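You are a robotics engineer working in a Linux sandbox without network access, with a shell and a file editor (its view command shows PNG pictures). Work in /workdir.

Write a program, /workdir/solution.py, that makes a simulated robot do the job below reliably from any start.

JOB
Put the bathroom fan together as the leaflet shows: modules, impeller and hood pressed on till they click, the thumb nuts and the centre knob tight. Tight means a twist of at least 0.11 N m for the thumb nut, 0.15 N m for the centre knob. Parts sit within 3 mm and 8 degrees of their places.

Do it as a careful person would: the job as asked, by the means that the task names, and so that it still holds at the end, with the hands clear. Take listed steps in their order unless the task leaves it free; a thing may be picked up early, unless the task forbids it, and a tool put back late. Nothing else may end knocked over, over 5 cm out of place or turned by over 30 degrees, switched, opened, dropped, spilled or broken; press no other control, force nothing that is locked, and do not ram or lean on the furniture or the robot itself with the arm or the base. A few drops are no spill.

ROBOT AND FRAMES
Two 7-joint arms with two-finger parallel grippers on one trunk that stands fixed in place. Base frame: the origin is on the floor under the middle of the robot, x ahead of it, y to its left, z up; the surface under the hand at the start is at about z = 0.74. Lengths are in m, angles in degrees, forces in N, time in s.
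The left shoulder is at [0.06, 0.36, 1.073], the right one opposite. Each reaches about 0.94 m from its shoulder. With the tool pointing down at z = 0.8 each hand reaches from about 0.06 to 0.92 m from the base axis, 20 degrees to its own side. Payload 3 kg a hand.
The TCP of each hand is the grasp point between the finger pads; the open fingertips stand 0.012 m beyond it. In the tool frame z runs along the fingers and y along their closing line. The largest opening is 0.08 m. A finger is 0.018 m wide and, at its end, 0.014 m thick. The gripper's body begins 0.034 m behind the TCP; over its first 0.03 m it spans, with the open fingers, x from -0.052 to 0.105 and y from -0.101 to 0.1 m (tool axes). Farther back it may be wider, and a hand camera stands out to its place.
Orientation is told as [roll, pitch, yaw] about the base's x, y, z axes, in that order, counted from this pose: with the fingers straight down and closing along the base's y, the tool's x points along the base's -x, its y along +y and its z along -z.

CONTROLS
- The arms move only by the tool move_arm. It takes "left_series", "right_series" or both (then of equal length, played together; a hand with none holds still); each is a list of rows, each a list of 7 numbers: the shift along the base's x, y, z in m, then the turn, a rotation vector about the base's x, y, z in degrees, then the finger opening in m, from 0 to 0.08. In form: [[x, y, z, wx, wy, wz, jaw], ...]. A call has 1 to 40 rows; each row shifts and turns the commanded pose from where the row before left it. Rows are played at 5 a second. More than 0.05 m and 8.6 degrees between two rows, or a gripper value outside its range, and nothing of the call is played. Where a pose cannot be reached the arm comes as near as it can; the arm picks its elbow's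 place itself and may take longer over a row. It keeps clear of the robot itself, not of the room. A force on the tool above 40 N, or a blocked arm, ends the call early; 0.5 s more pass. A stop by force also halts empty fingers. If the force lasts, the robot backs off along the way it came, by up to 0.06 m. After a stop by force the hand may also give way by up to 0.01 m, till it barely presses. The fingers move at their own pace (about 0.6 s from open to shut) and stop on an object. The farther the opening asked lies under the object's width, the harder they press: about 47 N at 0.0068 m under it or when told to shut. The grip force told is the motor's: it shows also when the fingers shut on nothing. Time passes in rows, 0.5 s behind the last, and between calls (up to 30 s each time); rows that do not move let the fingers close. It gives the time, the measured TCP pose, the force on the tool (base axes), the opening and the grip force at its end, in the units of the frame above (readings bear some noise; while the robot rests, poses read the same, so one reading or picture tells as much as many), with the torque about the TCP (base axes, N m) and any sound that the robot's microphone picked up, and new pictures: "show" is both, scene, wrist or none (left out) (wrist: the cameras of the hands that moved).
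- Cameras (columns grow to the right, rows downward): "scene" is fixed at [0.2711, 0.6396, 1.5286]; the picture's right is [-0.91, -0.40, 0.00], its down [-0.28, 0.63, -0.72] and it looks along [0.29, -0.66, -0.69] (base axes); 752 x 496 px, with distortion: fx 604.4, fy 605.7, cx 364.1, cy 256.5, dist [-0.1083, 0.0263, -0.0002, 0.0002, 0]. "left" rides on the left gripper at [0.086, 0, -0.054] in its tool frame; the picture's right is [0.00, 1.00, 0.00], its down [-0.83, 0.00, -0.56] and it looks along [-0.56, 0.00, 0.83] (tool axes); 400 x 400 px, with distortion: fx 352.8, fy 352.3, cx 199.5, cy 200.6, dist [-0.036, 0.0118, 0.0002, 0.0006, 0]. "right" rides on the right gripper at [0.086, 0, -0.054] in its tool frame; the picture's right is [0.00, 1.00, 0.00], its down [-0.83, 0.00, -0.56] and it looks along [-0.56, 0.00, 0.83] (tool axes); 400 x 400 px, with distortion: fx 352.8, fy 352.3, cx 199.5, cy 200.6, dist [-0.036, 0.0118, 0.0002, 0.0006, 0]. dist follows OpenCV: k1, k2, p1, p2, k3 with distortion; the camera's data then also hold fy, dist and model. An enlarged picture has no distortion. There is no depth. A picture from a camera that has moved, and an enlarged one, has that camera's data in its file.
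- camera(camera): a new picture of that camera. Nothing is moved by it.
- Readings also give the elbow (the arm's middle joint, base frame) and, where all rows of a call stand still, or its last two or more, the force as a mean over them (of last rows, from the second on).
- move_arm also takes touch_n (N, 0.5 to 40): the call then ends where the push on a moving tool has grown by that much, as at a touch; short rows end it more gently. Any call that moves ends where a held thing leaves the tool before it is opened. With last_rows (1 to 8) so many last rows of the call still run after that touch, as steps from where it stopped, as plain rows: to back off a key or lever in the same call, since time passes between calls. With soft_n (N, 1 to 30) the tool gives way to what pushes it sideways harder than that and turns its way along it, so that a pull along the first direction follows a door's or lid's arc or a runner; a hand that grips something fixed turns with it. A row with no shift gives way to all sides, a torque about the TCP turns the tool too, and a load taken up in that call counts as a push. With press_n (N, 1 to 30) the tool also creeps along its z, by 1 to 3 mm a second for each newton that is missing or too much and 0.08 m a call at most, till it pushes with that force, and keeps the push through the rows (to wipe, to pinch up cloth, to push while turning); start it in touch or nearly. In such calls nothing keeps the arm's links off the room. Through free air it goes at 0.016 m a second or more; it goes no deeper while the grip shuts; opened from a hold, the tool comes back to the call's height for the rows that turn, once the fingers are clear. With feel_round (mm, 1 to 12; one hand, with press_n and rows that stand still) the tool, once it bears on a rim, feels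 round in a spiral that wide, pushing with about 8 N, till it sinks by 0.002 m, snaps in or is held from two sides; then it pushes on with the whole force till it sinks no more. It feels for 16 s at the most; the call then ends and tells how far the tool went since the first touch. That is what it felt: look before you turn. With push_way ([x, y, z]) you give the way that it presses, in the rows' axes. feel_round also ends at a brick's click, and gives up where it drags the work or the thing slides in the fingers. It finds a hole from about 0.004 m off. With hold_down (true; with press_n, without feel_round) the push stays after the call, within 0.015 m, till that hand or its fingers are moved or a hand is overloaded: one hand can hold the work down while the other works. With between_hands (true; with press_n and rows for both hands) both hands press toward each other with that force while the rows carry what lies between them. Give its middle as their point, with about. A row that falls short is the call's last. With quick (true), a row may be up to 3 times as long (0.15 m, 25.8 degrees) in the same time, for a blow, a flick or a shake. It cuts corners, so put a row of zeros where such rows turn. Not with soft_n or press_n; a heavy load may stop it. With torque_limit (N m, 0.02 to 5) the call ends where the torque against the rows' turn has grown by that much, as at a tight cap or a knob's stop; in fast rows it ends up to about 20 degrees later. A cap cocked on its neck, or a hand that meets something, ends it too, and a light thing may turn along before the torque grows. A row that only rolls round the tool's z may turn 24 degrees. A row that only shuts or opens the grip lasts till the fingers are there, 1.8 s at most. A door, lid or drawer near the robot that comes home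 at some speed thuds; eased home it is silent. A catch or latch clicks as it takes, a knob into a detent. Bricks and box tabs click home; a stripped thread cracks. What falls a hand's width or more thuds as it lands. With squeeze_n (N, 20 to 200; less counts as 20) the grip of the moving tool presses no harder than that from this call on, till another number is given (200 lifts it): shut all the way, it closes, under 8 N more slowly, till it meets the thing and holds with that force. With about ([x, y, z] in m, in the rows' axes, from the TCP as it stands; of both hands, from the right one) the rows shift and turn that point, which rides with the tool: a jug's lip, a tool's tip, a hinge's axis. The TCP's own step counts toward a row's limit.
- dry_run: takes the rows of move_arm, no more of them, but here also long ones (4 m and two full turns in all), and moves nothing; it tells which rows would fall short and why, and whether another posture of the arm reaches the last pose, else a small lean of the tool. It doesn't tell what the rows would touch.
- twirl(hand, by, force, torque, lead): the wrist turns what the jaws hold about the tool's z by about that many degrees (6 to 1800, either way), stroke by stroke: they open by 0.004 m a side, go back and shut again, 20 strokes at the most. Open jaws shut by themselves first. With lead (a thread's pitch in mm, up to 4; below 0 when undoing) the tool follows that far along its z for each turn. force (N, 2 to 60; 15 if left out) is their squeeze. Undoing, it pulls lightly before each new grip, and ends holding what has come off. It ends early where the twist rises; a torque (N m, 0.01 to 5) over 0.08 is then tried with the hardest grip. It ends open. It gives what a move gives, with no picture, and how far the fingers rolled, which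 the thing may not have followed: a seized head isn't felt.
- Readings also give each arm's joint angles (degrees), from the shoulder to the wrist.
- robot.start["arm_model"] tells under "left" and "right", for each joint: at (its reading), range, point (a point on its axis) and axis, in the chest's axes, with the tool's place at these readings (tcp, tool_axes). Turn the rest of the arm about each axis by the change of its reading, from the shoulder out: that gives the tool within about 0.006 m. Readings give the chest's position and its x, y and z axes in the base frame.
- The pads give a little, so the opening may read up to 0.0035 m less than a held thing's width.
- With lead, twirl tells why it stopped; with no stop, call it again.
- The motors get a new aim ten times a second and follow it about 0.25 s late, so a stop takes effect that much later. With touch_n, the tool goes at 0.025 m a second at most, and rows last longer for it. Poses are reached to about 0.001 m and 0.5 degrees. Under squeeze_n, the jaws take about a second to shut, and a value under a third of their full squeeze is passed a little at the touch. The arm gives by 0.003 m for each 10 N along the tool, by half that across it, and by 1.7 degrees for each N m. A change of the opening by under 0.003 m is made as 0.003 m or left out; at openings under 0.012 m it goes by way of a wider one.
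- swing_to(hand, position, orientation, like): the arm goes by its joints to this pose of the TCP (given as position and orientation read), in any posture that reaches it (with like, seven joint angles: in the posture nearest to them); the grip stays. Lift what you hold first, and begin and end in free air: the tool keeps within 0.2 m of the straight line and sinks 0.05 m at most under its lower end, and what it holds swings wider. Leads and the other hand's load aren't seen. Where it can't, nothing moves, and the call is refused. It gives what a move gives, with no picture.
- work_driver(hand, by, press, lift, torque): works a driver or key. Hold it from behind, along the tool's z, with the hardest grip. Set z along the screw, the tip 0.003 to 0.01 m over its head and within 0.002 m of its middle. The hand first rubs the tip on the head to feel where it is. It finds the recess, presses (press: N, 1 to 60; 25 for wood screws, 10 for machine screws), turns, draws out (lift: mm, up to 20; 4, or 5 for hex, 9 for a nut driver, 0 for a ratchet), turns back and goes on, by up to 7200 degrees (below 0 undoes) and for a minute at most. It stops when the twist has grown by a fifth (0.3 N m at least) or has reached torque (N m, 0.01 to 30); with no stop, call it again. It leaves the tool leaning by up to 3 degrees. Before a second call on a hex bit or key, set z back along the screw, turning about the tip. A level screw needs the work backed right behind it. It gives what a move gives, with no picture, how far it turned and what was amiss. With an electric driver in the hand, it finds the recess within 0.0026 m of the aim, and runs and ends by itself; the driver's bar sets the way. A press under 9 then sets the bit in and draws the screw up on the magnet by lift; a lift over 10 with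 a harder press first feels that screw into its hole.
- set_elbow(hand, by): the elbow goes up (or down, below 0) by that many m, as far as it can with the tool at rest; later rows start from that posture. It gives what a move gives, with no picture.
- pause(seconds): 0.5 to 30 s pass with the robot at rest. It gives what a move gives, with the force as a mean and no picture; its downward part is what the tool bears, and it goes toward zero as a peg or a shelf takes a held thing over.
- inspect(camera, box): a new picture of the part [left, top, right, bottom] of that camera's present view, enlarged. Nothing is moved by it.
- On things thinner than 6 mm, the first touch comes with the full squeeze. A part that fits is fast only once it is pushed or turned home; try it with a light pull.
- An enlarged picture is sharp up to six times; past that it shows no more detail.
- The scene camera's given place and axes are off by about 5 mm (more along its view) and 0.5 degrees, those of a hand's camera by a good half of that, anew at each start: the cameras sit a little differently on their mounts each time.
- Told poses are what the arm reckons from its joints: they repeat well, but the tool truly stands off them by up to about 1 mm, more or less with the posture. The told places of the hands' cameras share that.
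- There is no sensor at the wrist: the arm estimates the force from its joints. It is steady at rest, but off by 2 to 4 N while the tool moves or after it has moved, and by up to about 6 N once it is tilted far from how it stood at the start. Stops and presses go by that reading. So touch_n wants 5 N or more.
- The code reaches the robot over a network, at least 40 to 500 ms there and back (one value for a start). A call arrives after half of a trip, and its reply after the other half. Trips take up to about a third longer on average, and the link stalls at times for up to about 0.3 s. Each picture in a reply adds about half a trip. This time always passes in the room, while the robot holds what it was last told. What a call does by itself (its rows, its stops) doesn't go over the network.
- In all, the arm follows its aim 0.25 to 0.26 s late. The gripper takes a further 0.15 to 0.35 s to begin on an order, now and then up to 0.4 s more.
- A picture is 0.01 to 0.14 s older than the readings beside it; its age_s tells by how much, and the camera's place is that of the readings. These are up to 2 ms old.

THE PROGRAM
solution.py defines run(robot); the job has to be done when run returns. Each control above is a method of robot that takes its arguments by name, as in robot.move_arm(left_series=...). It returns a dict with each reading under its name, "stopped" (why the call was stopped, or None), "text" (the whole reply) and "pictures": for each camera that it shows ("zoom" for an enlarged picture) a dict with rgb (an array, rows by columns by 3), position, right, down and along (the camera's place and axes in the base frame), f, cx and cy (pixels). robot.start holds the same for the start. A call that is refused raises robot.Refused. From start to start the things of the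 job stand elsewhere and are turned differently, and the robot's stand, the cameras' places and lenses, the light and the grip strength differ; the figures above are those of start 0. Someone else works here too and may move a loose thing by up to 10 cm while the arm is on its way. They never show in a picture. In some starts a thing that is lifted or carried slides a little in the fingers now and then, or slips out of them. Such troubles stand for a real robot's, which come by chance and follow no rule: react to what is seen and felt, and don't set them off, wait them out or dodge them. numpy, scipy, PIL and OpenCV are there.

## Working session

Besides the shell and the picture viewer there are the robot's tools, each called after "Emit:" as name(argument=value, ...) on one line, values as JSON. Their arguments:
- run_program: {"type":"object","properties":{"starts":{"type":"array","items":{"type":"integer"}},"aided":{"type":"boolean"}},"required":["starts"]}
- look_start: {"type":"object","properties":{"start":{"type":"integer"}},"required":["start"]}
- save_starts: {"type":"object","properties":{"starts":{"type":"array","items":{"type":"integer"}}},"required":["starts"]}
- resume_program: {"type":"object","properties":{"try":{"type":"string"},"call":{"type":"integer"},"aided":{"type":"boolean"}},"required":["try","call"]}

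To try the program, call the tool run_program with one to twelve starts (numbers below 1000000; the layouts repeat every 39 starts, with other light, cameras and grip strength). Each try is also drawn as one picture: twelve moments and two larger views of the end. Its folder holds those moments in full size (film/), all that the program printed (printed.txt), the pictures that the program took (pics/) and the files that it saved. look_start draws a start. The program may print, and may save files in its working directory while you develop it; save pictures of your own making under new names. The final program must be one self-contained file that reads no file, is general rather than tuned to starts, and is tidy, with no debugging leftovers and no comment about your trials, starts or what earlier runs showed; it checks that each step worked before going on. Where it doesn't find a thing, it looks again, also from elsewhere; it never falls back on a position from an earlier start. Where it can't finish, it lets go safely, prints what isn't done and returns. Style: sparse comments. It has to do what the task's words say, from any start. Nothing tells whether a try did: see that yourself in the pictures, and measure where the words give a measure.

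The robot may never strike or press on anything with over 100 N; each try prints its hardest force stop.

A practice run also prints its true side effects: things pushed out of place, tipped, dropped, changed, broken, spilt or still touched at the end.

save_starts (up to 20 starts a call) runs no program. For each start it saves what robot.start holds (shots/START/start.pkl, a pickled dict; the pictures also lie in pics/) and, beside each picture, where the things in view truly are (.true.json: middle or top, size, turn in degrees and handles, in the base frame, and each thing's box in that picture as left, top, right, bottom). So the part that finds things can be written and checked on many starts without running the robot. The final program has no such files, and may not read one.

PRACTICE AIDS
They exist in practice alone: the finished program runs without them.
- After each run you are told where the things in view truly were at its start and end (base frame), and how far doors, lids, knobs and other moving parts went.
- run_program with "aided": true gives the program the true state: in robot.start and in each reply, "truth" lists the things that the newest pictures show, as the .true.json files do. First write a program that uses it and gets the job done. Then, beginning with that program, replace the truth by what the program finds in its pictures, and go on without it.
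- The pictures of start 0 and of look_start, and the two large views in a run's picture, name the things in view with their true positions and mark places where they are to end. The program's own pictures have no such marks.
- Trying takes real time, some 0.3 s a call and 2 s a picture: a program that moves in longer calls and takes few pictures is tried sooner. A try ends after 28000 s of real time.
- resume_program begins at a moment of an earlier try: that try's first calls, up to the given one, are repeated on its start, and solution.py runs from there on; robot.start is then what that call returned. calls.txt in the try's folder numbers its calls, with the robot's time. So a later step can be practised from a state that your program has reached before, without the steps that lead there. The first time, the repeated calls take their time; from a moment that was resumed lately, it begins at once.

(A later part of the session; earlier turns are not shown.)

View /workdir/tmp/a.png

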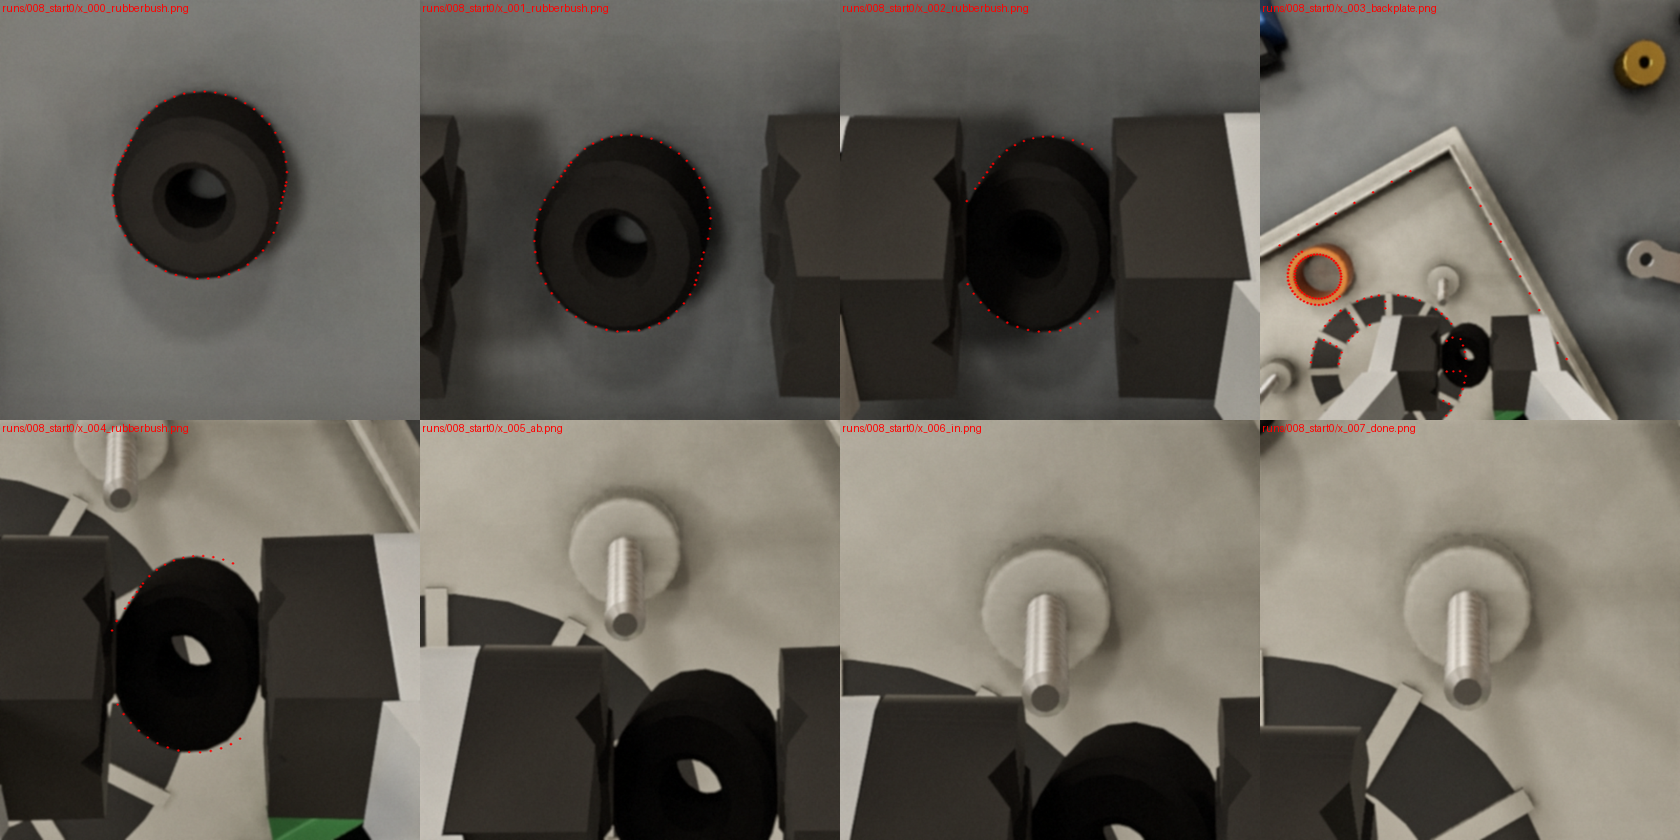

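```bash
cd /workdir; ls; ls dev dev/src; cat dev/build.sh; cat dev/src/10_geom.py dev/src/20_models.py
```

```text
__pycache__
data_e1
data_e2
dev
mont.py
pics
runs
shots
solution.py
start0
tmp
truth.pkl
dev:
build.sh
e1.py
e2.py
m1.py
m2.py
m3.py
m4.py
m5.py
m6.py
meas.py
src
t1.py
t_common.py
x_core.py

dev/src:
10_geom.py
20_models.py
30_vision.py
40_arm.py
#!/bin/bash
# usage: build.sh [extra dev files...]
cd /workdir; cat dev/src/*.py > solution.py; for f in "$@"; do cat dev/$f >> solution.py; done; python3 -m py_compile solution.py
"""Puts the bathroom fan together.

Lengths are in mm and angles in degrees, in the base frame with z counted from the table top.
Poses are 4 x 4 matrices.
"""
import itertools
from collections import namedtuple

import cv2
import numpy as np
from numpy.linalg import inv, norm
from scipy.spatial.transform import Rotation

TABLE = np.array([0.0, 0.0, 740.0])
X, Y, Z = np.eye(3)


class Trouble(Exception):
    """A step did not work."""


# ---------------------------------------------------------------- geometry

def shift(x=0.0, y=0.0, z=0.0):
    pose = np.eye(4)
    pose[:3, 3] = x, y, z
    return pose


def turn(x=0.0, y=0.0, z=0.0):
    pose = np.eye(4)
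    pose[:3, :3] = cv2.Rodrigues(np.radians([x, y, z]).astype(float))[0]
    return pose


def flat(x, y, z=0.0, yaw=0.0):
    return shift(x, y, z) @ turn(z=yaw)


DOWN = turn(y=180)


def tool(x, y, z, yaw=0.0, tilt=0.0):
    """A hand pose. A positive tilt lowers the camera's side."""
    return flat(x, y, z, yaw) @ turn(y=-tilt) @ DOWN


def place(pose, points):
    return np.asarray(points, float) @ pose[:3, :3].T + pose[:3, 3]


def rotvec(pose):
    return Rotation.from_matrix(pose[:3, :3]).as_rotvec(degrees=True)


def wrap(angle, period=360.0):
    return (angle + period / 2) % period - period / 2


def heading(vector):
    return np.degrees(np.arctan2(vector[1], vector[0]))


def lean(pose):
    return np.degrees(np.arccos(np.clip(pose[2, 2], -1, 1)))


def spoke(angles):
    a = np.radians(angles)
    return np.stack([np.cos(a), np.sin(a), 0 * a], -1)


def block(xs, ys, zs):
    return np.array(list(itertools.product(xs, ys, zs)), float)


def drum(radius, low, high, at=(0, 0), n=12):
    rim = spoke(np.arange(n) * 360 / n) * radius + (*at[:2], 0)
    return np.vstack([rim + low * Z, rim + high * Z])


# ---------------------------------------------------------------- what the parts look like
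# An edge model has one row per sample: point, tangent, outward direction, the normals of the two
# faces that meet there (equal for a marking), and the colour by which inside exceeds outside.

BRIGHT = np.ones(3) / 3
DARK = -BRIGHT
GREEN = np.array([-0.5, 1.0, -0.5])
BLUE = np.array([-0.8, 0.0, 0.8])
WARM = -BLUE
TEAL = np.array([-1.0, 0.6, 0.4])
ANY = np.zeros(3)


def samples(points, tangent, out, face, other, colour):
    return np.stack(np.broadcast_arrays(points, tangent, out, face, other, colour), 1).astype(float)


def circle(radius, z, colour, face=None, at=(0, 0), angles=None, inward=False):
    """A marking on a level face or, with face, the outline of a cylinder's end."""
    out = spoke(np.arange(0, 360, 7.5) if angles is None else np.asarray(angles, float))
    points, tangent = out * radius + (*at[:2], z), np.cross(Z, out)
    if face is None:
        return samples(points, tangent, -out if inward else out, Z, Z, colour)
    return samples(points, tangent, out + face, face, out, colour)


def line(a, b, out, colour, faces=(Z, Z), n=8, margin=0.12):
    a, b = np.array(a, float), np.array(b, float)
    points = a + np.outer(np.linspace(margin, 1 - margin, n), b - a)
    return samples(points, (b - a) / norm(b - a), out, *faces, colour)


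def oblong(width, depth, z, colour, face=None, at=(0, 0), n=8, margin=0.12):
    half, rows = np.array([width, depth, 0]) / 2, []
    for out in (X, Y, -X, -Y):
        middle, along = out * half + (*at[:2], z), np.cross(Z, out) * half
        kind = (out, colour, (Z, Z)) if face is None else (out + face, colour, (face, out))
        rows.append(line(middle - along, middle + along, *kind, n, margin))
    return np.vstack(rows)


def cylinder(radius, low, high, colour):
    sides = [line(spoke(a) * radius + low * Z, spoke(a) * radius + high * Z, spoke(a), colour,
                  (spoke(a - 8), spoke(a + 8)), int(3 + (high - low) / 4)) for a in range(0, 360, 15)]
    return np.vstack([circle(radius, high, colour, Z), circle(radius, low, colour, -Z)] + sides)


def cuboid(xs, ys, zs, colour, bevel=0.0):
    ends, rows = np.array([xs, ys, zs], float), []
    for k, i, j in itertools.product(range(3), (0, 1), (0, 1)):
        u, v = (k + 1) % 3, (k + 2) % 3
        faces = np.eye(3)[u] * (2 * i - 1), np.eye(3)[v] * (2 * j - 1)
        corner = np.eye(3)[u] * ends[u, i] + np.eye(3)[v] * ends[v, j] - bevel * sum(faces)
        a, b = corner + np.outer(ends[k], np.eye(3)[k])
        rows.append(line(a, b, sum(faces), colour, faces, 10))
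    return np.vstack(rows)


STUDS = spoke(np.array([90, 210, 330])) * 55
SOCKETS = {"timer module": (-53, 57), "humidity module": (53, 57), "capacitor": (0, -61)}
TINTS = {"timer module": GREEN, "humidity module": BLUE}


def vent_edges():
    rows = []
    for a in range(0, 360, 30):
        rows.append(circle(39.8, 4.1, DARK, angles=a + np.linspace(7, 23, 4)))
        rows.append(circle(25.95, 4.1, DARK, angles=a + np.linspace(8, 22, 3), inward=True))
        for out in (spoke(a + 90), spoke(a - 90)):
            ends = np.outer((26, 40), spoke(a)) + 1.65 * out + 4.8 * Z
            rows.append(line(*ends, out + Z, BRIGHT, (Z, out), 3, 0.25))
    return np.vstack(rows)


def socket_edges(name):
    at = SOCKETS[name]
    if name == "capacitor":
        return np.vstack([circle(13.6, 15.5, WARM, Z, at), circle(10.55, 15.5, X, at=at, inward=True)])
    return np.vstack([oblong(25.1, 11, 13.8, DARK, at=at, n=6, margin=0.2),
                      oblong(35.7, 21.7, 13.8, TINTS[name], Z, at, 7)])


def motor_edges():
    rows = [circle(20.9, 35.3, ANY, Z), circle(6, 39.4, ANY, angles=range(0, 360, 15))]
    for stud in STUDS:
        a = heading(stud)
        rows.append(circle(3.27, 13.2, DARK, at=stud, angles=range(0, 360, 20)))
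        rows.append(circle(9.43, 13.2, BRIGHT, Z, stud, a + np.linspace(-115, 115, 20)))
        rows.append(circle(9.43, 10.5, ANY, -Z, stud, a + np.linspace(-115, 115, 12)))
        for out in (spoke(a + 90), spoke(a - 90)):
            rows.append(line(*(np.outer((30, 48), spoke(a)) + 7 * out + 13.2 * Z), out + Z, BRIGHT, (Z, out), 6))
    return np.vstack(rows)


def hood_edges():
    rows = [oblong(177.2, 177.2, 78.6, BRIGHT, Z, n=20), oblong(177.2, 177.2, 0.5, BRIGHT, -Z, n=14)]
    return np.vstack(rows)


def module_edges(name):
    return np.vstack([cuboid((-18, 18), (-11, 11), (9, 36), TINTS[name], 0.45),
                      cuboid((-12, 12), (-5, 5), (0, 9), DARK, 0.15)])


EDGES = {
    "back plate": np.vstack([vent_edges(), oblong(163.9, 163.9, 19.9, DARK, n=14)]
                            + [socket_edges(name) for name in SOCKETS]),
    "rubber bush": cylinder(7.95, 0.9, 9.1, DARK),
    "motor": motor_edges(),
    "thumb nut": np.vstack([cylinder(10.05, 0.6, 11.3, WARM), circle(2.65, 11.6, DARK, Z)]),
    "timer module": module_edges("timer module"),
    "humidity module": module_edges("humidity module"),
    "capacitor": np.vstack([cylinder(9.9, 1.3, 32.7, WARM), circle(7, 34.2, DARK)]),
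    "impeller": np.vstack([circle(3.37, 24.9, DARK), circle(17, 24.9, ANY, Z)]),
    "hood": hood_edges(),
    "filter mat": np.vstack([circle(60, 4.2, DARK, Z), circle(55.9, 4.2, BRIGHT), circle(24, 15, DARK, Z),
                             circle(24, 4.2, DARK, -Z)]),
    "front disc": np.vstack([circle(71.6, 3, BRIGHT, Z), circle(71.6, 0, WARM, -Z), circle(3.58, 16, DARK)]),
    "centre knob": cylinder(12.7, 0.3, 15.3, ANY),
}
```

```bash
cd /workdir; cat dev/src/30_vision.py dev/src/40_arm.py dev/t_common.py dev/t1.py
```

```text
# ---------------------------------------------------------------- measuring in pictures

Fit = namedtuple("Fit", "pose support seen")


class View:
    """An undistorted picture and its camera. Blind areas are convex outlines of things in front."""

    def __init__(self, picture, mount):
        u, _, v = np.linalg.svd(np.array([picture[k] for k in ("right", "down", "along")], float).T)
        self.told = shift(*(np.array(picture["position"]) * 1000 - TABLE))
        self.told[:3, :3] = u @ v
        self.pose = self.told @ mount
        self.f, self.centre = picture["f"], np.array([picture["cx"], picture["cy"]])
        self.rgb = picture["rgb"]
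        self.image = cv2.GaussianBlur(self.rgb.astype(np.float32), (0, 0), 0.8)
        self.size = np.array(self.rgb.shape[1::-1])
        self.blind = np.zeros(self.rgb.shape[:2], np.uint8)

    def project(self, points):
        local = (points - self.pose[:3, 3]) @ self.pose[:3, :3]
        return local[..., :2] / np.maximum(local[..., 2:], 1.0) * self.f + self.centre

    def ground(self, pixels, z=0.0):
        plane = (np.asarray(pixels, float) - self.centre) / self.f
        rays = np.concatenate([plane, np.ones(plane.shape[:-1] + (1,))], -1) @ self.pose[:3, :3].T
        return self.pose[:3, 3] + rays * ((z - self.pose[2, 3]) / rays[..., 2:])

    def scale(self, point):
        return self.f / norm(point - self.pose[:3, 3])

    def cover(self, corners, mask=None):
        mask = self.blind if mask is None else mask
        hull = cv2.convexHull(np.clip(self.project(corners), -9000, 9000).round().astype(np.int32))
        cv2.fillConvexPoly(mask, hull, 1)
        return mask

    def shows(self, pixels):
        inside = np.all((pixels > 3) & (pixels < self.size - 4), -1)
        u, v = np.moveaxis(np.clip(pixels, 0, self.size - 1).astype(int), -1, 0)
        return inside & (self.blind[v, u] == 0)

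    def sample(self, pixels, image=None):
        pixels = pixels.astype(np.float32)
        return cv2.remap(self.image if image is None else image, pixels[..., 0], pixels[..., 1], cv2.INTER_LINEAR,
                         borderMode=cv2.BORDER_REPLICATE)


def visible(view, edges, pose):
    """The model's samples that face the camera, with their pixels and outward normals there."""
    points = place(pose, edges[:, 0])
    tangent, out, face, other = np.moveaxis(edges[:, 1:5] @ pose[:3, :3].T, 1, 0)
    sight = points - view.pose[:3, 3]
    sight /= norm(sight, axis=1, keepdims=True)
    a, b = np.sum(sight * face, 1), np.sum(sight * other, 1)
    marking = np.all(face == other, 1)
    pixels = view.project(points)
    keep = np.where(marking, a < -0.1, a * b < 0) & view.shows(pixels)
    along = view.project(points + 0.1 * tangent) - pixels
    normals = along[:, ::-1] * (1, -1) / (norm(along, axis=1, keepdims=True) + 1e-9)
    normals *= np.sign(np.sum(normals * (view.project(points + 0.1 * out) - pixels), 1))[:, None]
    return edges[keep], pixels[keep], normals[keep]


def contrast(step, colours):
    """Strength of a colour step (samples x trials x rgb) in the sense that each sample expects."""
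    signed = np.einsum("nsk,nk->ns", step, colours)
    return np.where(colours.any(1)[:, None], signed, norm(step, axis=2) / 2)


def match(view, edges, pose, window):
    """Looks across each visible sample for its edge. Gives model points, pixels found, normals, count."""
    edges, pixels, normals = visible(view, edges, pose)
    if not len(edges):
        return np.zeros((0, 3)), np.zeros((0, 2)), np.zeros((0, 2)), 0
    steps = np.arange(-window - 1, window + 1.01, 0.5)
    track = pixels[:, None] + normals[:, None] * steps[:, None]
    aside = normals[:, None, ::-1] * (1.5, -1.5)
    profile = (view.sample(track - aside) + view.sample(track) + view.sample(track + aside)) / 3
    strength = contrast(profile[:, :-2] - profile[:, 2:], edges[:, 5])
    best = np.argmax(strength[:, 1:-1], 1) + 1
    a, b, c = (strength[np.arange(len(best)), best + k] for k in (-1, 0, 1))
    offset = steps[best + 1] + 0.25 * np.clip((a - c) / np.minimum(a - 2 * b + c, -1e-6), -2, 2)
    good = (b > 2.0) & (b >= a) & (b >= c)
    return edges[good, 0], (pixels + normals * offset[:, None])[good], normals[good], len(edges)


def nudge(step):
    return shift(*step[:3]) @ turn(*step[3:])


def adjust(misses, start, spread, width):
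    """Robust Gauss-Newton on misses(x), with x held near zero by its expected spread."""
    x, free = start.copy(), np.flatnonzero(spread)
    for _ in range(3):
        miss = misses(x)
        slope = np.stack([(misses(x + 0.01 * np.eye(len(x))[k]) - miss) / 0.01 for k in free], 1)
        weight = 0.3 / (1 + (miss / width) ** 2) / width ** 2
        prior = 1 / spread[free] ** 2
        x[free] -= np.linalg.solve(slope.T @ (slope * weight[:, None]) + np.diag(prior),
                                   slope.T @ (weight * miss) + prior * x[free])
    return x


def fit(views, edges, pose, spread, reach=2.0, frame=None):
    """Refines a pose that is within reach mm. spread: how far it may shift and turn in frame's axes."""
    frame = shift(*pose[:3, 3]) if frame is None else frame
    spread, x, rest = np.array(spread, float), np.zeros(6), inv(frame) @ pose

    def moved(x):
        return frame @ nudge(x) @ rest

    def misses(x):
        at = moved(x)
        return np.concatenate([np.sum((view.project(place(at, points)) - pixels) * normals, 1)
                               for view, (points, pixels, normals, _) in zip(views, found)])

    scale = max(view.scale(pose[:3, 3]) for view in views)
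    for window in np.geomspace(max(3.0, reach * scale), 2.5, 5):
        found = [match(view, edges, moved(x), window) for view in views]
        x = adjust(misses, x, spread, max(0.6, window / 4))
    seen = sum(count for *_, count in found)
    return Fit(moved(x), np.sum(np.abs(misses(x)) < max(1.0, 0.2 * scale)) / max(seen, 1), seen)


def snap(view, edges, poses, reach):
    """The best of some poses, each tried at level shifts of up to reach mm."""
    scale = view.scale(poses[0][:3, 3])
    blur = max(1.0, reach * scale / 14)
    image = cv2.GaussianBlur(view.image, (0, 0), blur * 0.7)
    grid = np.arange(-reach, reach + 0.01, blur / scale)
    offsets = np.stack(np.meshgrid(grid, grid, [0.0]), -1).reshape(-1, 3)
    best = (-np.inf, poses[0])
    for pose in poses:
        shown, _, normals = visible(view, edges, pose)
        if len(shown) < 8:
            continue
        shown, normals = shown[::1 + len(shown) // 120], normals[::1 + len(shown) // 120, None]
        pixels = view.project(place(pose, shown[:, 0])[:, None] + offsets)
        step = view.sample(pixels - normals * blur, image) - view.sample(pixels + normals * blur, image)
        score = np.tanh(contrast(step, shown[:, 5]) / 20).mean(0)
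        if score.max() > best[0]:
            best = (score.max(), shift(*offsets[score.argmax()]) @ pose)
    return best[1]


def calibrate(views, edges, pose, mount):
    """The camera's true seat on its mount, from several views of one thing that stands on the table."""
    spread = np.array([3, 3, 3, 0.3, 0.3, 0.3] + [9, 9, 0, 0, 0, 9] + [0.25, 0.25, 0.25] * len(views), float)
    x = np.concatenate([mount[:3, 3], rotvec(mount), np.zeros(len(spread) - 6)])
    own = [fit([view], edges, pose, (5, 5, 5, 0.5, 0.5, 2), 3.0).pose for view in views]
    found = [match(view, edges, at, 2.5) for view, at in zip(views, own)]

    def misses(x):
        rows = []
        for view, (points, pixels, normals, _), error in zip(views, found, x[12:].reshape(-1, 3)):
            view.pose = shift(*error) @ view.told @ nudge(x[:6])
            rows.append(np.sum((view.project(place(pose @ nudge(x[6:12]), points)) - pixels) * normals, 1))
        return np.concatenate(rows)

    for width in (8.0, 2.0, 0.6):
        x = adjust(misses, x, spread, width)
    return nudge(x[:6]), pose @ nudge(x[6:12]), np.median(np.abs(misses(x)))


# ---------------------------------------------------------------- one arm and its camera

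CAMERA = np.array([[0, -0.828, -0.5607, 86], [1, 0, 0, 0], [0, -0.5607, 0.828, -54], [0, 0, 0, 1]])


class Arm:
    def __init__(self, robot, side):
        self.robot, self.side = robot, side
        self.sign = 1 if side == "left" else -1
        self.shoulder = np.array([60, 360 * self.sign, 333.0])
        self.lens = robot.start["pictures"][side]
        self.mount = np.eye(4)
        self.jaw = 80.0
        self.heard = ""
        self.take(robot.start)

    def take(self, reply):
        self.reply = reply
        self.pose = shift(*(np.array(reply[self.side + "_position"]) * 1000 - TABLE))
        self.pose[:3, :3] = Rotation.from_euler("xyz", reply[self.side + "_orientation"], degrees=True).as_matrix()
        self.pose = self.pose @ DOWN
        self.gap = reply[self.side + "_finger_gap"] * 1000
        self.force = np.array(reply[self.side + "_wrist_force"])
        self.heard += reply["text"]
        return reply

    @property
    def at(self):
        return self.pose[:3, 3]

    def split(self, pose):
        """A pose's yaw, counted so that the wrist never turns through its stop, and the tilt that is left."""
        _, _, z, w = Rotation.from_matrix((pose @ DOWN)[:3, :3]).as_quat()
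        middle = heading(pose[:3, 3] - self.shoulder) - 45 * self.sign
        yaw = middle + wrap(2 * np.degrees(np.arctan2(z, w)) - middle)
        return yaw, rotvec(turn(z=-yaw) @ pose @ DOWN)

    def path(self, goals, pace):
        poses = [self.pose]
        for goal in goals:
            start = poses[-1]
            a, b = (np.r_[p[:3, 3], np.hstack(self.split(p))] for p in (start, goal))
            n = int(np.ceil(max(1, norm((b - a)[:3]) / pace, norm((b - a)[3:]) / 8)))
            poses += [flat(*v[:4]) @ turn(*v[4:]) @ DOWN for v in np.linspace(a, b, n + 1)[1:]]
        return poses

    def rows(self, poses):
        return [[*((b - a)[:3, 3] / 1000).tolist(), *rotvec(b @ a.T).tolist(), self.jaw / 1000]
                for a, b in zip(poses, poses[1:])]

    def play(self, rows, **options):
        for first in range(0, len(rows), 40):
            reply = self.take(self.robot.move_arm(**{self.side + "_series": rows[first:first + 40]}, **options))
            if reply["stopped"]:
                break
        return reply

    def go(self, *goals, pace=45.0, **options):
        return self.play(self.rows(self.path(goals, pace)), **options)

    def grip(self, opening, **options):
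        self.jaw = opening
        return self.play(self.rows([self.pose] * 2), **options)

    def look(self, point=None, radius=None):
        """A picture, enlarged about a point if one is given."""
        height, width = self.lens["rgb"].shape[:2]
        box = [0, 0, width, height]
        if point is not None:
            local = place(inv(self.pose @ CAMERA @ self.mount), point)
            half = np.clip(self.lens["f"] * radius / local[2], 34, width / 2)
            middle = local[:2] / local[2] * self.lens["f"] + (self.lens["cx"], self.lens["cy"])
            middle = np.clip(middle, half, np.array([width, height]) - half)
            box = np.r_[middle - half, middle + half].round().astype(int).tolist()
        view = View(self.robot.inspect(camera=self.side, box=box)["pictures"]["zoom"], self.mount)
        for side in (1, -1):
            for corners in (block((-10, 10), (-0.6, 15.5), (-7, 13)), block((-11.5, 11.5), (6, 27), (-35, -5))):
                view.cover(place(self.pose, (corners + Y * self.gap / 2) * (1, side, 1)))
        return view

    def facing(self, point, distance, yaw=0.0, tilt=0.0):
        """The hand pose that has a point in the middle of the picture."""
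        pose = tool(0, 0, 0, yaw, tilt)
        return shift(*(point - place(pose @ CAMERA, Z * distance))) @ pose


import pickle
LOG=[]
def truth(robot,name,i=0,r=None):
    t=[t for t in (r or robot.start)['truth'] if name in t['name']][i]
    return flat(*(np.array(t['centre'][:2])*1000),0,t['yaw'])
def fmt(p): return f"{np.round(p[:3,3],2)} yaw {heading(p[:3,0]):.2f} lean {lean(p):.2f}"
def draw(name,view,edges=None,pose=None):
    im=cv2.resize(view.rgb,None,fx=1.5,fy=1.5)
    if edges is not None:
        for u in visible(view,edges,pose)[1]: cv2.circle(im,tuple(((u+.5)*1.5*16-8).astype(int)),18,(255,0,0),-1,cv2.LINE_AA,4)
    cv2.imwrite(f'x_{len(LOG):03d}_{name.replace(" ","")}.png',im[...,::-1]); LOG.append(name)
def say(a,tag=''):
    r=a.reply; extra=[l for l in r['text'].split('\n') if not l.startswith(('left_','right_','chest','clock')) and 'allow a turn' not in l]
    print(tag,a.side[0],r['clock'],np.round(a.at,2),r[a.side+'_orientation'],'F',a.force,'T',r[a.side+'_wrist_torque'],'gap',round(a.gap,1),r[a.side+'_finger_force'],extra)
def seeit(a,name,pose,rad,spread=(5,5,.5,0,0,3),z=5,reach=5):
    v=a.look(pose[:3,3]+Z*z,rad); E=EDGES[name]
    f=fit([v],E,snap(v,E,[pose],reach),spread); draw(name,v,E,f.pose); print('see',name,fmt(f.pose),round(f.support,2),f.seen); return f.pose
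def calib(a,P):
    vs=[]
    for yaw,tilt,d in [(0,0,280),(-60,0,280),(-120,5,260),(20,12,260)]:
        a.go(a.facing(P[:3,3],d,yaw*a.sign,tilt)); vs.append(a.look(P[:3,3],110))
    a.mount,P,m=calibrate(vs,EDGES['back plate'],P,a.mount); print('cal',np.round(a.mount[:3,3],2),np.round(rotvec(a.mount),2),fmt(P),m)
    return P
def up(a,z=150): return shift(0,0,z-a.at[2])@a.pose
def run(robot):
    L,R=Arm(robot,'left'),Arm(robot,'right')
    R.go(tool(420,-450,330))
    P=calib(L,truth(robot,'plate'))
    L.go(up(L,200),tool(560,150,150))
    say(L,'base')
    for d in [(0,0,0),(0,0,0),(.3,0,0),(.3,0,0),(.3,0,0),(0,.5,0),(0,-.5,0),(0,0,-.5),(-1,0,0),(0,0,0),(2,0,0),(0,0,0)]:
        L.play([[d[0]/1e3,d[1]/1e3,d[2]/1e3,0,0,0,.08]]); say(L,d)
    for i in range(3):
        g=tool(560+20*i,150-30*i,150-20*i,20*i); L.go(g); say(L,'go')
        for k in range(3): L.go(g); say(L,'  again')
    B=truth(robot,'bush',0)
    L.go(up(L,150),L.facing(B[:3,3],170)); B=seeit(L,'rubber bush',B,20,(5,5,.5,0,0,0))
    L.jaw=28; L.go(tool(*B[:2,3],60),tool(*B[:2,3],13.5),pace=25); say(L,'down'); B=seeit(L,'rubber bush',B,20,(5,5,.5,0,0,0),reach=2)
    L.grip(0,squeeze_n=20); say(L,'grip'); B=seeit(L,'rubber bush',B,20,(5,5,.5,0,0,0),reach=2); H=inv(L.pose)@B; print('H',fmt(H))
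    S=place(P,STUDS[2]); S=min(place(P,STUDS),key=lambda s:-s[1])
    L.go(up(L,100),tool(*S[:2],100)); say(L,'over')
    P=seeit(L,'back plate',P,110,(5,5,1,.2,.2,3)); S=min(place(P,STUDS),key=lambda s:-s[1])
    B=seeit(L,'rubber bush',L.pose@H,20,(5,5,.5,0,0,0),reach=2); H=inv(L.pose)@B; print('H',fmt(H))
    g=lambda z: shift(*(S+Z*z-place(L.pose,H[:3,3])))@L.pose
    L.go(g(42)); say(L,'above'); L.go(g(41)); say(L,'above'); print(S); draw('ab',L.look(S+Z*37,25))
    L.go(g(6),touch_n=8); say(L,'in'); draw('in',L.look(S+Z*15,25))
    L.grip(24); L.go(up(L,100)); draw('done',L.look(S+Z*15,25)); say(L)
```

```bash
cd /workdir; ls runs; cat runs/008*/printed.txt | cut -c1-420 | tail -42; head -30 runs/008*/calls.txt | cut -c1-250
```

```text
003_start0
004_start0
005_start0
006_start0
007_start0
008_start0
cal [ 2.44 -1.59  3.79] [-0.37 -0.26  0.34] [ 641.18 -134.13    0.  ] yaw -74.41 lean 0.00 0.24169679885083079
base l 18.8 [559.  149.5 150.1] [-7.0, 21.7, 5.2] F [-1.3 -1.   0.6] T [0.21, -0.16, -0.02] gap 79.9 0.1 []
(0, 0, 0) l 19.9 [559.3 149.7 150.1] [-6.7, 21.7, 5.2] F [-1.1 -0.5  0.4] T [0.11, -0.12, -0.05] gap 79.9 0.0 []
(0, 0, 0) l 20.9 [559.3 149.7 150.1] [-6.7, 21.7, 5.2] F [-1.  -0.5  0.4] T [0.1, -0.11, -0.05] gap 79.9 0.0 []
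(0.3, 0, 0) l 21.9 [559.3 149.7 150.1] [-6.7, 21.7, 5.2] F [-1.  -0.6  0.5] T [0.11, -0.11, -0.06] gap 79.9 0.1 []
(0.3, 0, 0) l 22.9 [560.4 150.1 150.1] [-6.7, 21.7, 5.3] F [-0.9 -0.7  0.6] T [0.11, -0.11, -0.03] gap 79.9 0.1 []
(0.3, 0, 0) l 23.9 [560.3 150.  150.1] [-6.7, 21.7, 5.3] F [-0.9 -0.7  0.7] T [0.11, -0.11, -0.03] gap 79.9 0.1 []
(0, 0.5, 0) l 25.0 [560.3 150.  150.1] [-6.7, 21.7, 5.3] F [-0.9 -0.7  0.6] T [0.11, -0.11, -0.03] gap 79.9 0.0 []
(0, -0.5, 0) l 26.0 [560.3 150.  150.1] [-6.7, 21.7, 5.3] F [-0.9 -0.7  0.7] T [0.11, -0.1, -0.03] gap 79.9 0.1 []
(0, 0, -0.5) l 27.0 [560.3 150.  150.1] [-6.7, 21.7, 5.3] F [-1.  -0.8  0.7] T [0.12, -0.11, -0.03] gap 79.9 0.0 []
(-1, 0, 0) l 28.0 [559.3 149.6 150. ] [-6.7, 21.7, 5.3] F [-0.3 -0.6  0.7] T [0.02, -0.03, -0.04] gap 79.9 0.1 []
(0, 0, 0) l 29.1 [559.3 149.6 150.1] [-6.7, 21.7, 5.3] F [-0.3 -0.5  0.6] T [0.01, -0.03, -0.04] gap 79.9 0.0 []
(2, 0, 0) l 30.1 [561.6 149.4 150.3] [-6.7, 21.7, 5.3] F [-0.5 -0.8  1.2] T [0.03, -0.04, -0.09] gap 79.9 0.1 []
(0, 0, 0) l 31.1 [561.6 149.3 150.3] [-6.7, 21.7, 5.3] F [-0.4 -0.8  1. ] T [0.03, -0.03, -0.08] gap 79.9 0.1 []
go l 32.6 [559.8 150.3 150. ] [-6.7, 21.7, 5.3] F [ 0.4 -1.3  0.5] T [0.09, 0.17, -0.15] gap 79.9 0.2 []
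  again l 34.0 [559.8 150.3 150. ] [-6.7, 21.7, 5.3] F [ 0.4 -1.2  0.5] T [0.08, 0.17, -0.16] gap 79.9 0.0 []
  again l 35.4 [560.4 149.4 150.2] [-6.4, 21.8, 5.4] F [ 0.2 -1.5  0.4] T [0.05, 0.17, -0.18] gap 79.9 0.1 []
  again l 36.8 [559.7 150.4 148.8] [-6.9, 21.6, 5.2] F [-0.1 -1.6  1. ] T [0.25, 0.06, -0.09] gap 79.9 0.1 []
go l 38.5 [581.3 120.4 130.3] [3.9, 24.7, 8.8] F [0.8 0.2 1.5] T [0.02, -0.17, -0.17] gap 79.9 0.1 []
  again l 40.1 [578.9 119.7 130.3] [3.8, 24.7, 8.2] F [-0.9  0.1  2.2] T [0.18, -0.3, -0.21] gap 79.9 0.1 []
  again l 41.7 [580.2 120.  129.8] [3.8, 24.7, 8.2] F [-1.1 -1.   1.9] T [0.16, -0.22, -0.32] gap 79.9 0.1 []
  again l 43.3 [580.3 120.  129.9] [3.8, 24.7, 8.2] F [-0.6 -0.9  1.1] T [0.16, -0.13, -0.25] gap 79.9 0.0 []
go l 45.5 [599.9  89.7 110.1] [14.3, 26.7, 11.8] F [-0.4 -0.5  1.8] T [0.02, -0.09, -0.33] gap 79.9 0.2 []
  again l 47.5 [600.4  90.1 110. ] [14.4, 26.7, 12.0] F [ 0.9 -0.5  0.8] T [0.16, 0.13, -0.3] gap 79.9 0.0 []
  again l 49.5 [599.9  90.7 109.8] [14.7, 26.8, 11.9] F [-0.2 -0.8  2.6] T [0.27, -0.12, -0.13] gap 79.9 0.2 []
  again l 51.6 [599.9  89.7 110.2] [14.7, 27.1, 11.9] F [-0.3 -0.2  1.9] T [0.16, 0.03, -0.18] gap 79.9 0.1 []
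see rubber bush [5.0520e+02 2.4632e+02 7.0000e-02] yaw -17.00 lean 0.00 1.0 58
down l 56.6 [505.1 246.9  20.1] [-12.6, 33.7, 13.2] F [-2.1 -1.6  6. ] T [0.3, -0.07, 0.01] gap 27.7 0.1 ['stops so far: 1, the hardest at 40 N', 'stopped in row 7 (left hand): the force on the tool passed its limit at 40 N (the readings are from after the stop); the commanded pose is now the measured one']
see rubber bush [5.0504e+02 2.4599e+02 4.5000e-01] yaw -17.00 lean 0.00 0.98 58
grip l 59.0 [505.2 247.1  20.1] [-12.6, 33.6, 13.2] F [-0.6 -1.2  2.4] T [0.21, -0.13, -0.01] gap 13.9 16.0 ['stops so far: 1, the hardest at 40 N']
see rubber bush [5.0522e+02 2.4587e+02 3.7000e-01] yaw -17.00 lean 0.00 0.78 32
H [-10.7    2.44  16.44] yaw -140.41 lean 144.38
over l 63.5 [600.3 -90.1  99.7] [4.5, 28.2, -11.3] F [ 0.1 -0.9  2.4] T [0.18, -0.19, -0.36] gap 13.5 17.5 ['left hand out of reach, approached as far as the arm can: row 10 (row 10: the arm is stretched; short by 0.005 m and 0.0 degrees)', 'stops so far: 1, the hardest at 40 N']
see back plate [ 6.4134e+02 -1.3424e+02  2.9000e-01] yaw -74.47 lean 0.02 0.94 145
see rubber bush [602.64 -86.2   80.35] yaw -49.82 lean 15.61 0.67 33
H [-10.49   2.99  16.62] yaw -140.41 lean 144.38
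above l 65.7 [599.  -90.7  96.4] [4.6, 28.3, -11.3] F [-1.3 -1.5  1.5] T [0.24, -0.29, -0.41] gap 13.5 17.7 ['left hand out of reach, approached as far as the arm can: row 1 (row 1: the arm is stretched; short by 0.037 m and 3.0 degrees)', 'stops so far: 1, the hardest at 40 N']
above l 66.7 [598.8 -90.9  95.1] [4.6, 28.3, -11.3] F [-1.2 -1.3  1.8] T [0.26, -0.37, -0.31] gap 13.5 17.4 ['left hand out of reach, approached as far as the arm can: row 1 (row 1: the arm is stretched; short by 0.036 m and 3.0 degrees)', 'stops so far: 1, the hardest at 40 N']
[ 6.02087926e+02 -9.57124550e+01  2.67311653e-01]
in l 68.2 [597.8 -90.3  92.3] [4.3, 28.7, -11.5] F [ 0.  -0.6  1.6] T [0.28, 0.0, -0.28] gap 13.5 17.6 ['left hand out of reach, approached as far as the arm can: row 1 (row 1: the arm is stretched; short by 0.032 m and 3.0 degrees)', 'stops so far: 1, the hardest at 40 N']
 l 71.8 [597.1 -90.7 101. ] [4.4, 28.0, -11.5] F [ 1.  -0.4  0.2] T [0.18, 0.03, -0.12] gap 23.8 0.0 ['stops so far: 1, the hardest at 40 N']
1 1.5 s move_arm
2 4.7 s move_arm
3 5.0 s inspect
4 7.5 s move_arm
5 7.9 s inspect
6 12.2 s move_arm
7 12.5 s inspect
8 15.5 s move_arm
9 15.8 s inspect
10 18.8 s move_arm
11 19.9 s move_arm
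12 20.9 s move_arm
13 21.9 s move_arm
14 22.9 s move_arm
15 23.9 s move_arm
16 25.0 s move_arm
17 26.0 s move_arm
18 27.0 s move_arm
19 28.0 s move_arm
20 29.1 s move_arm
21 30.1 s move_arm
22 31.1 s move_arm
23 32.6 s move_arm
24 34.0 s move_arm
25 35.4 s move_arm
26 36.8 s move_arm
27 38.5 s move_arm
28 40.1 s move_arm
29 41.7 s move_arm
30 43.3 s move_arm
```

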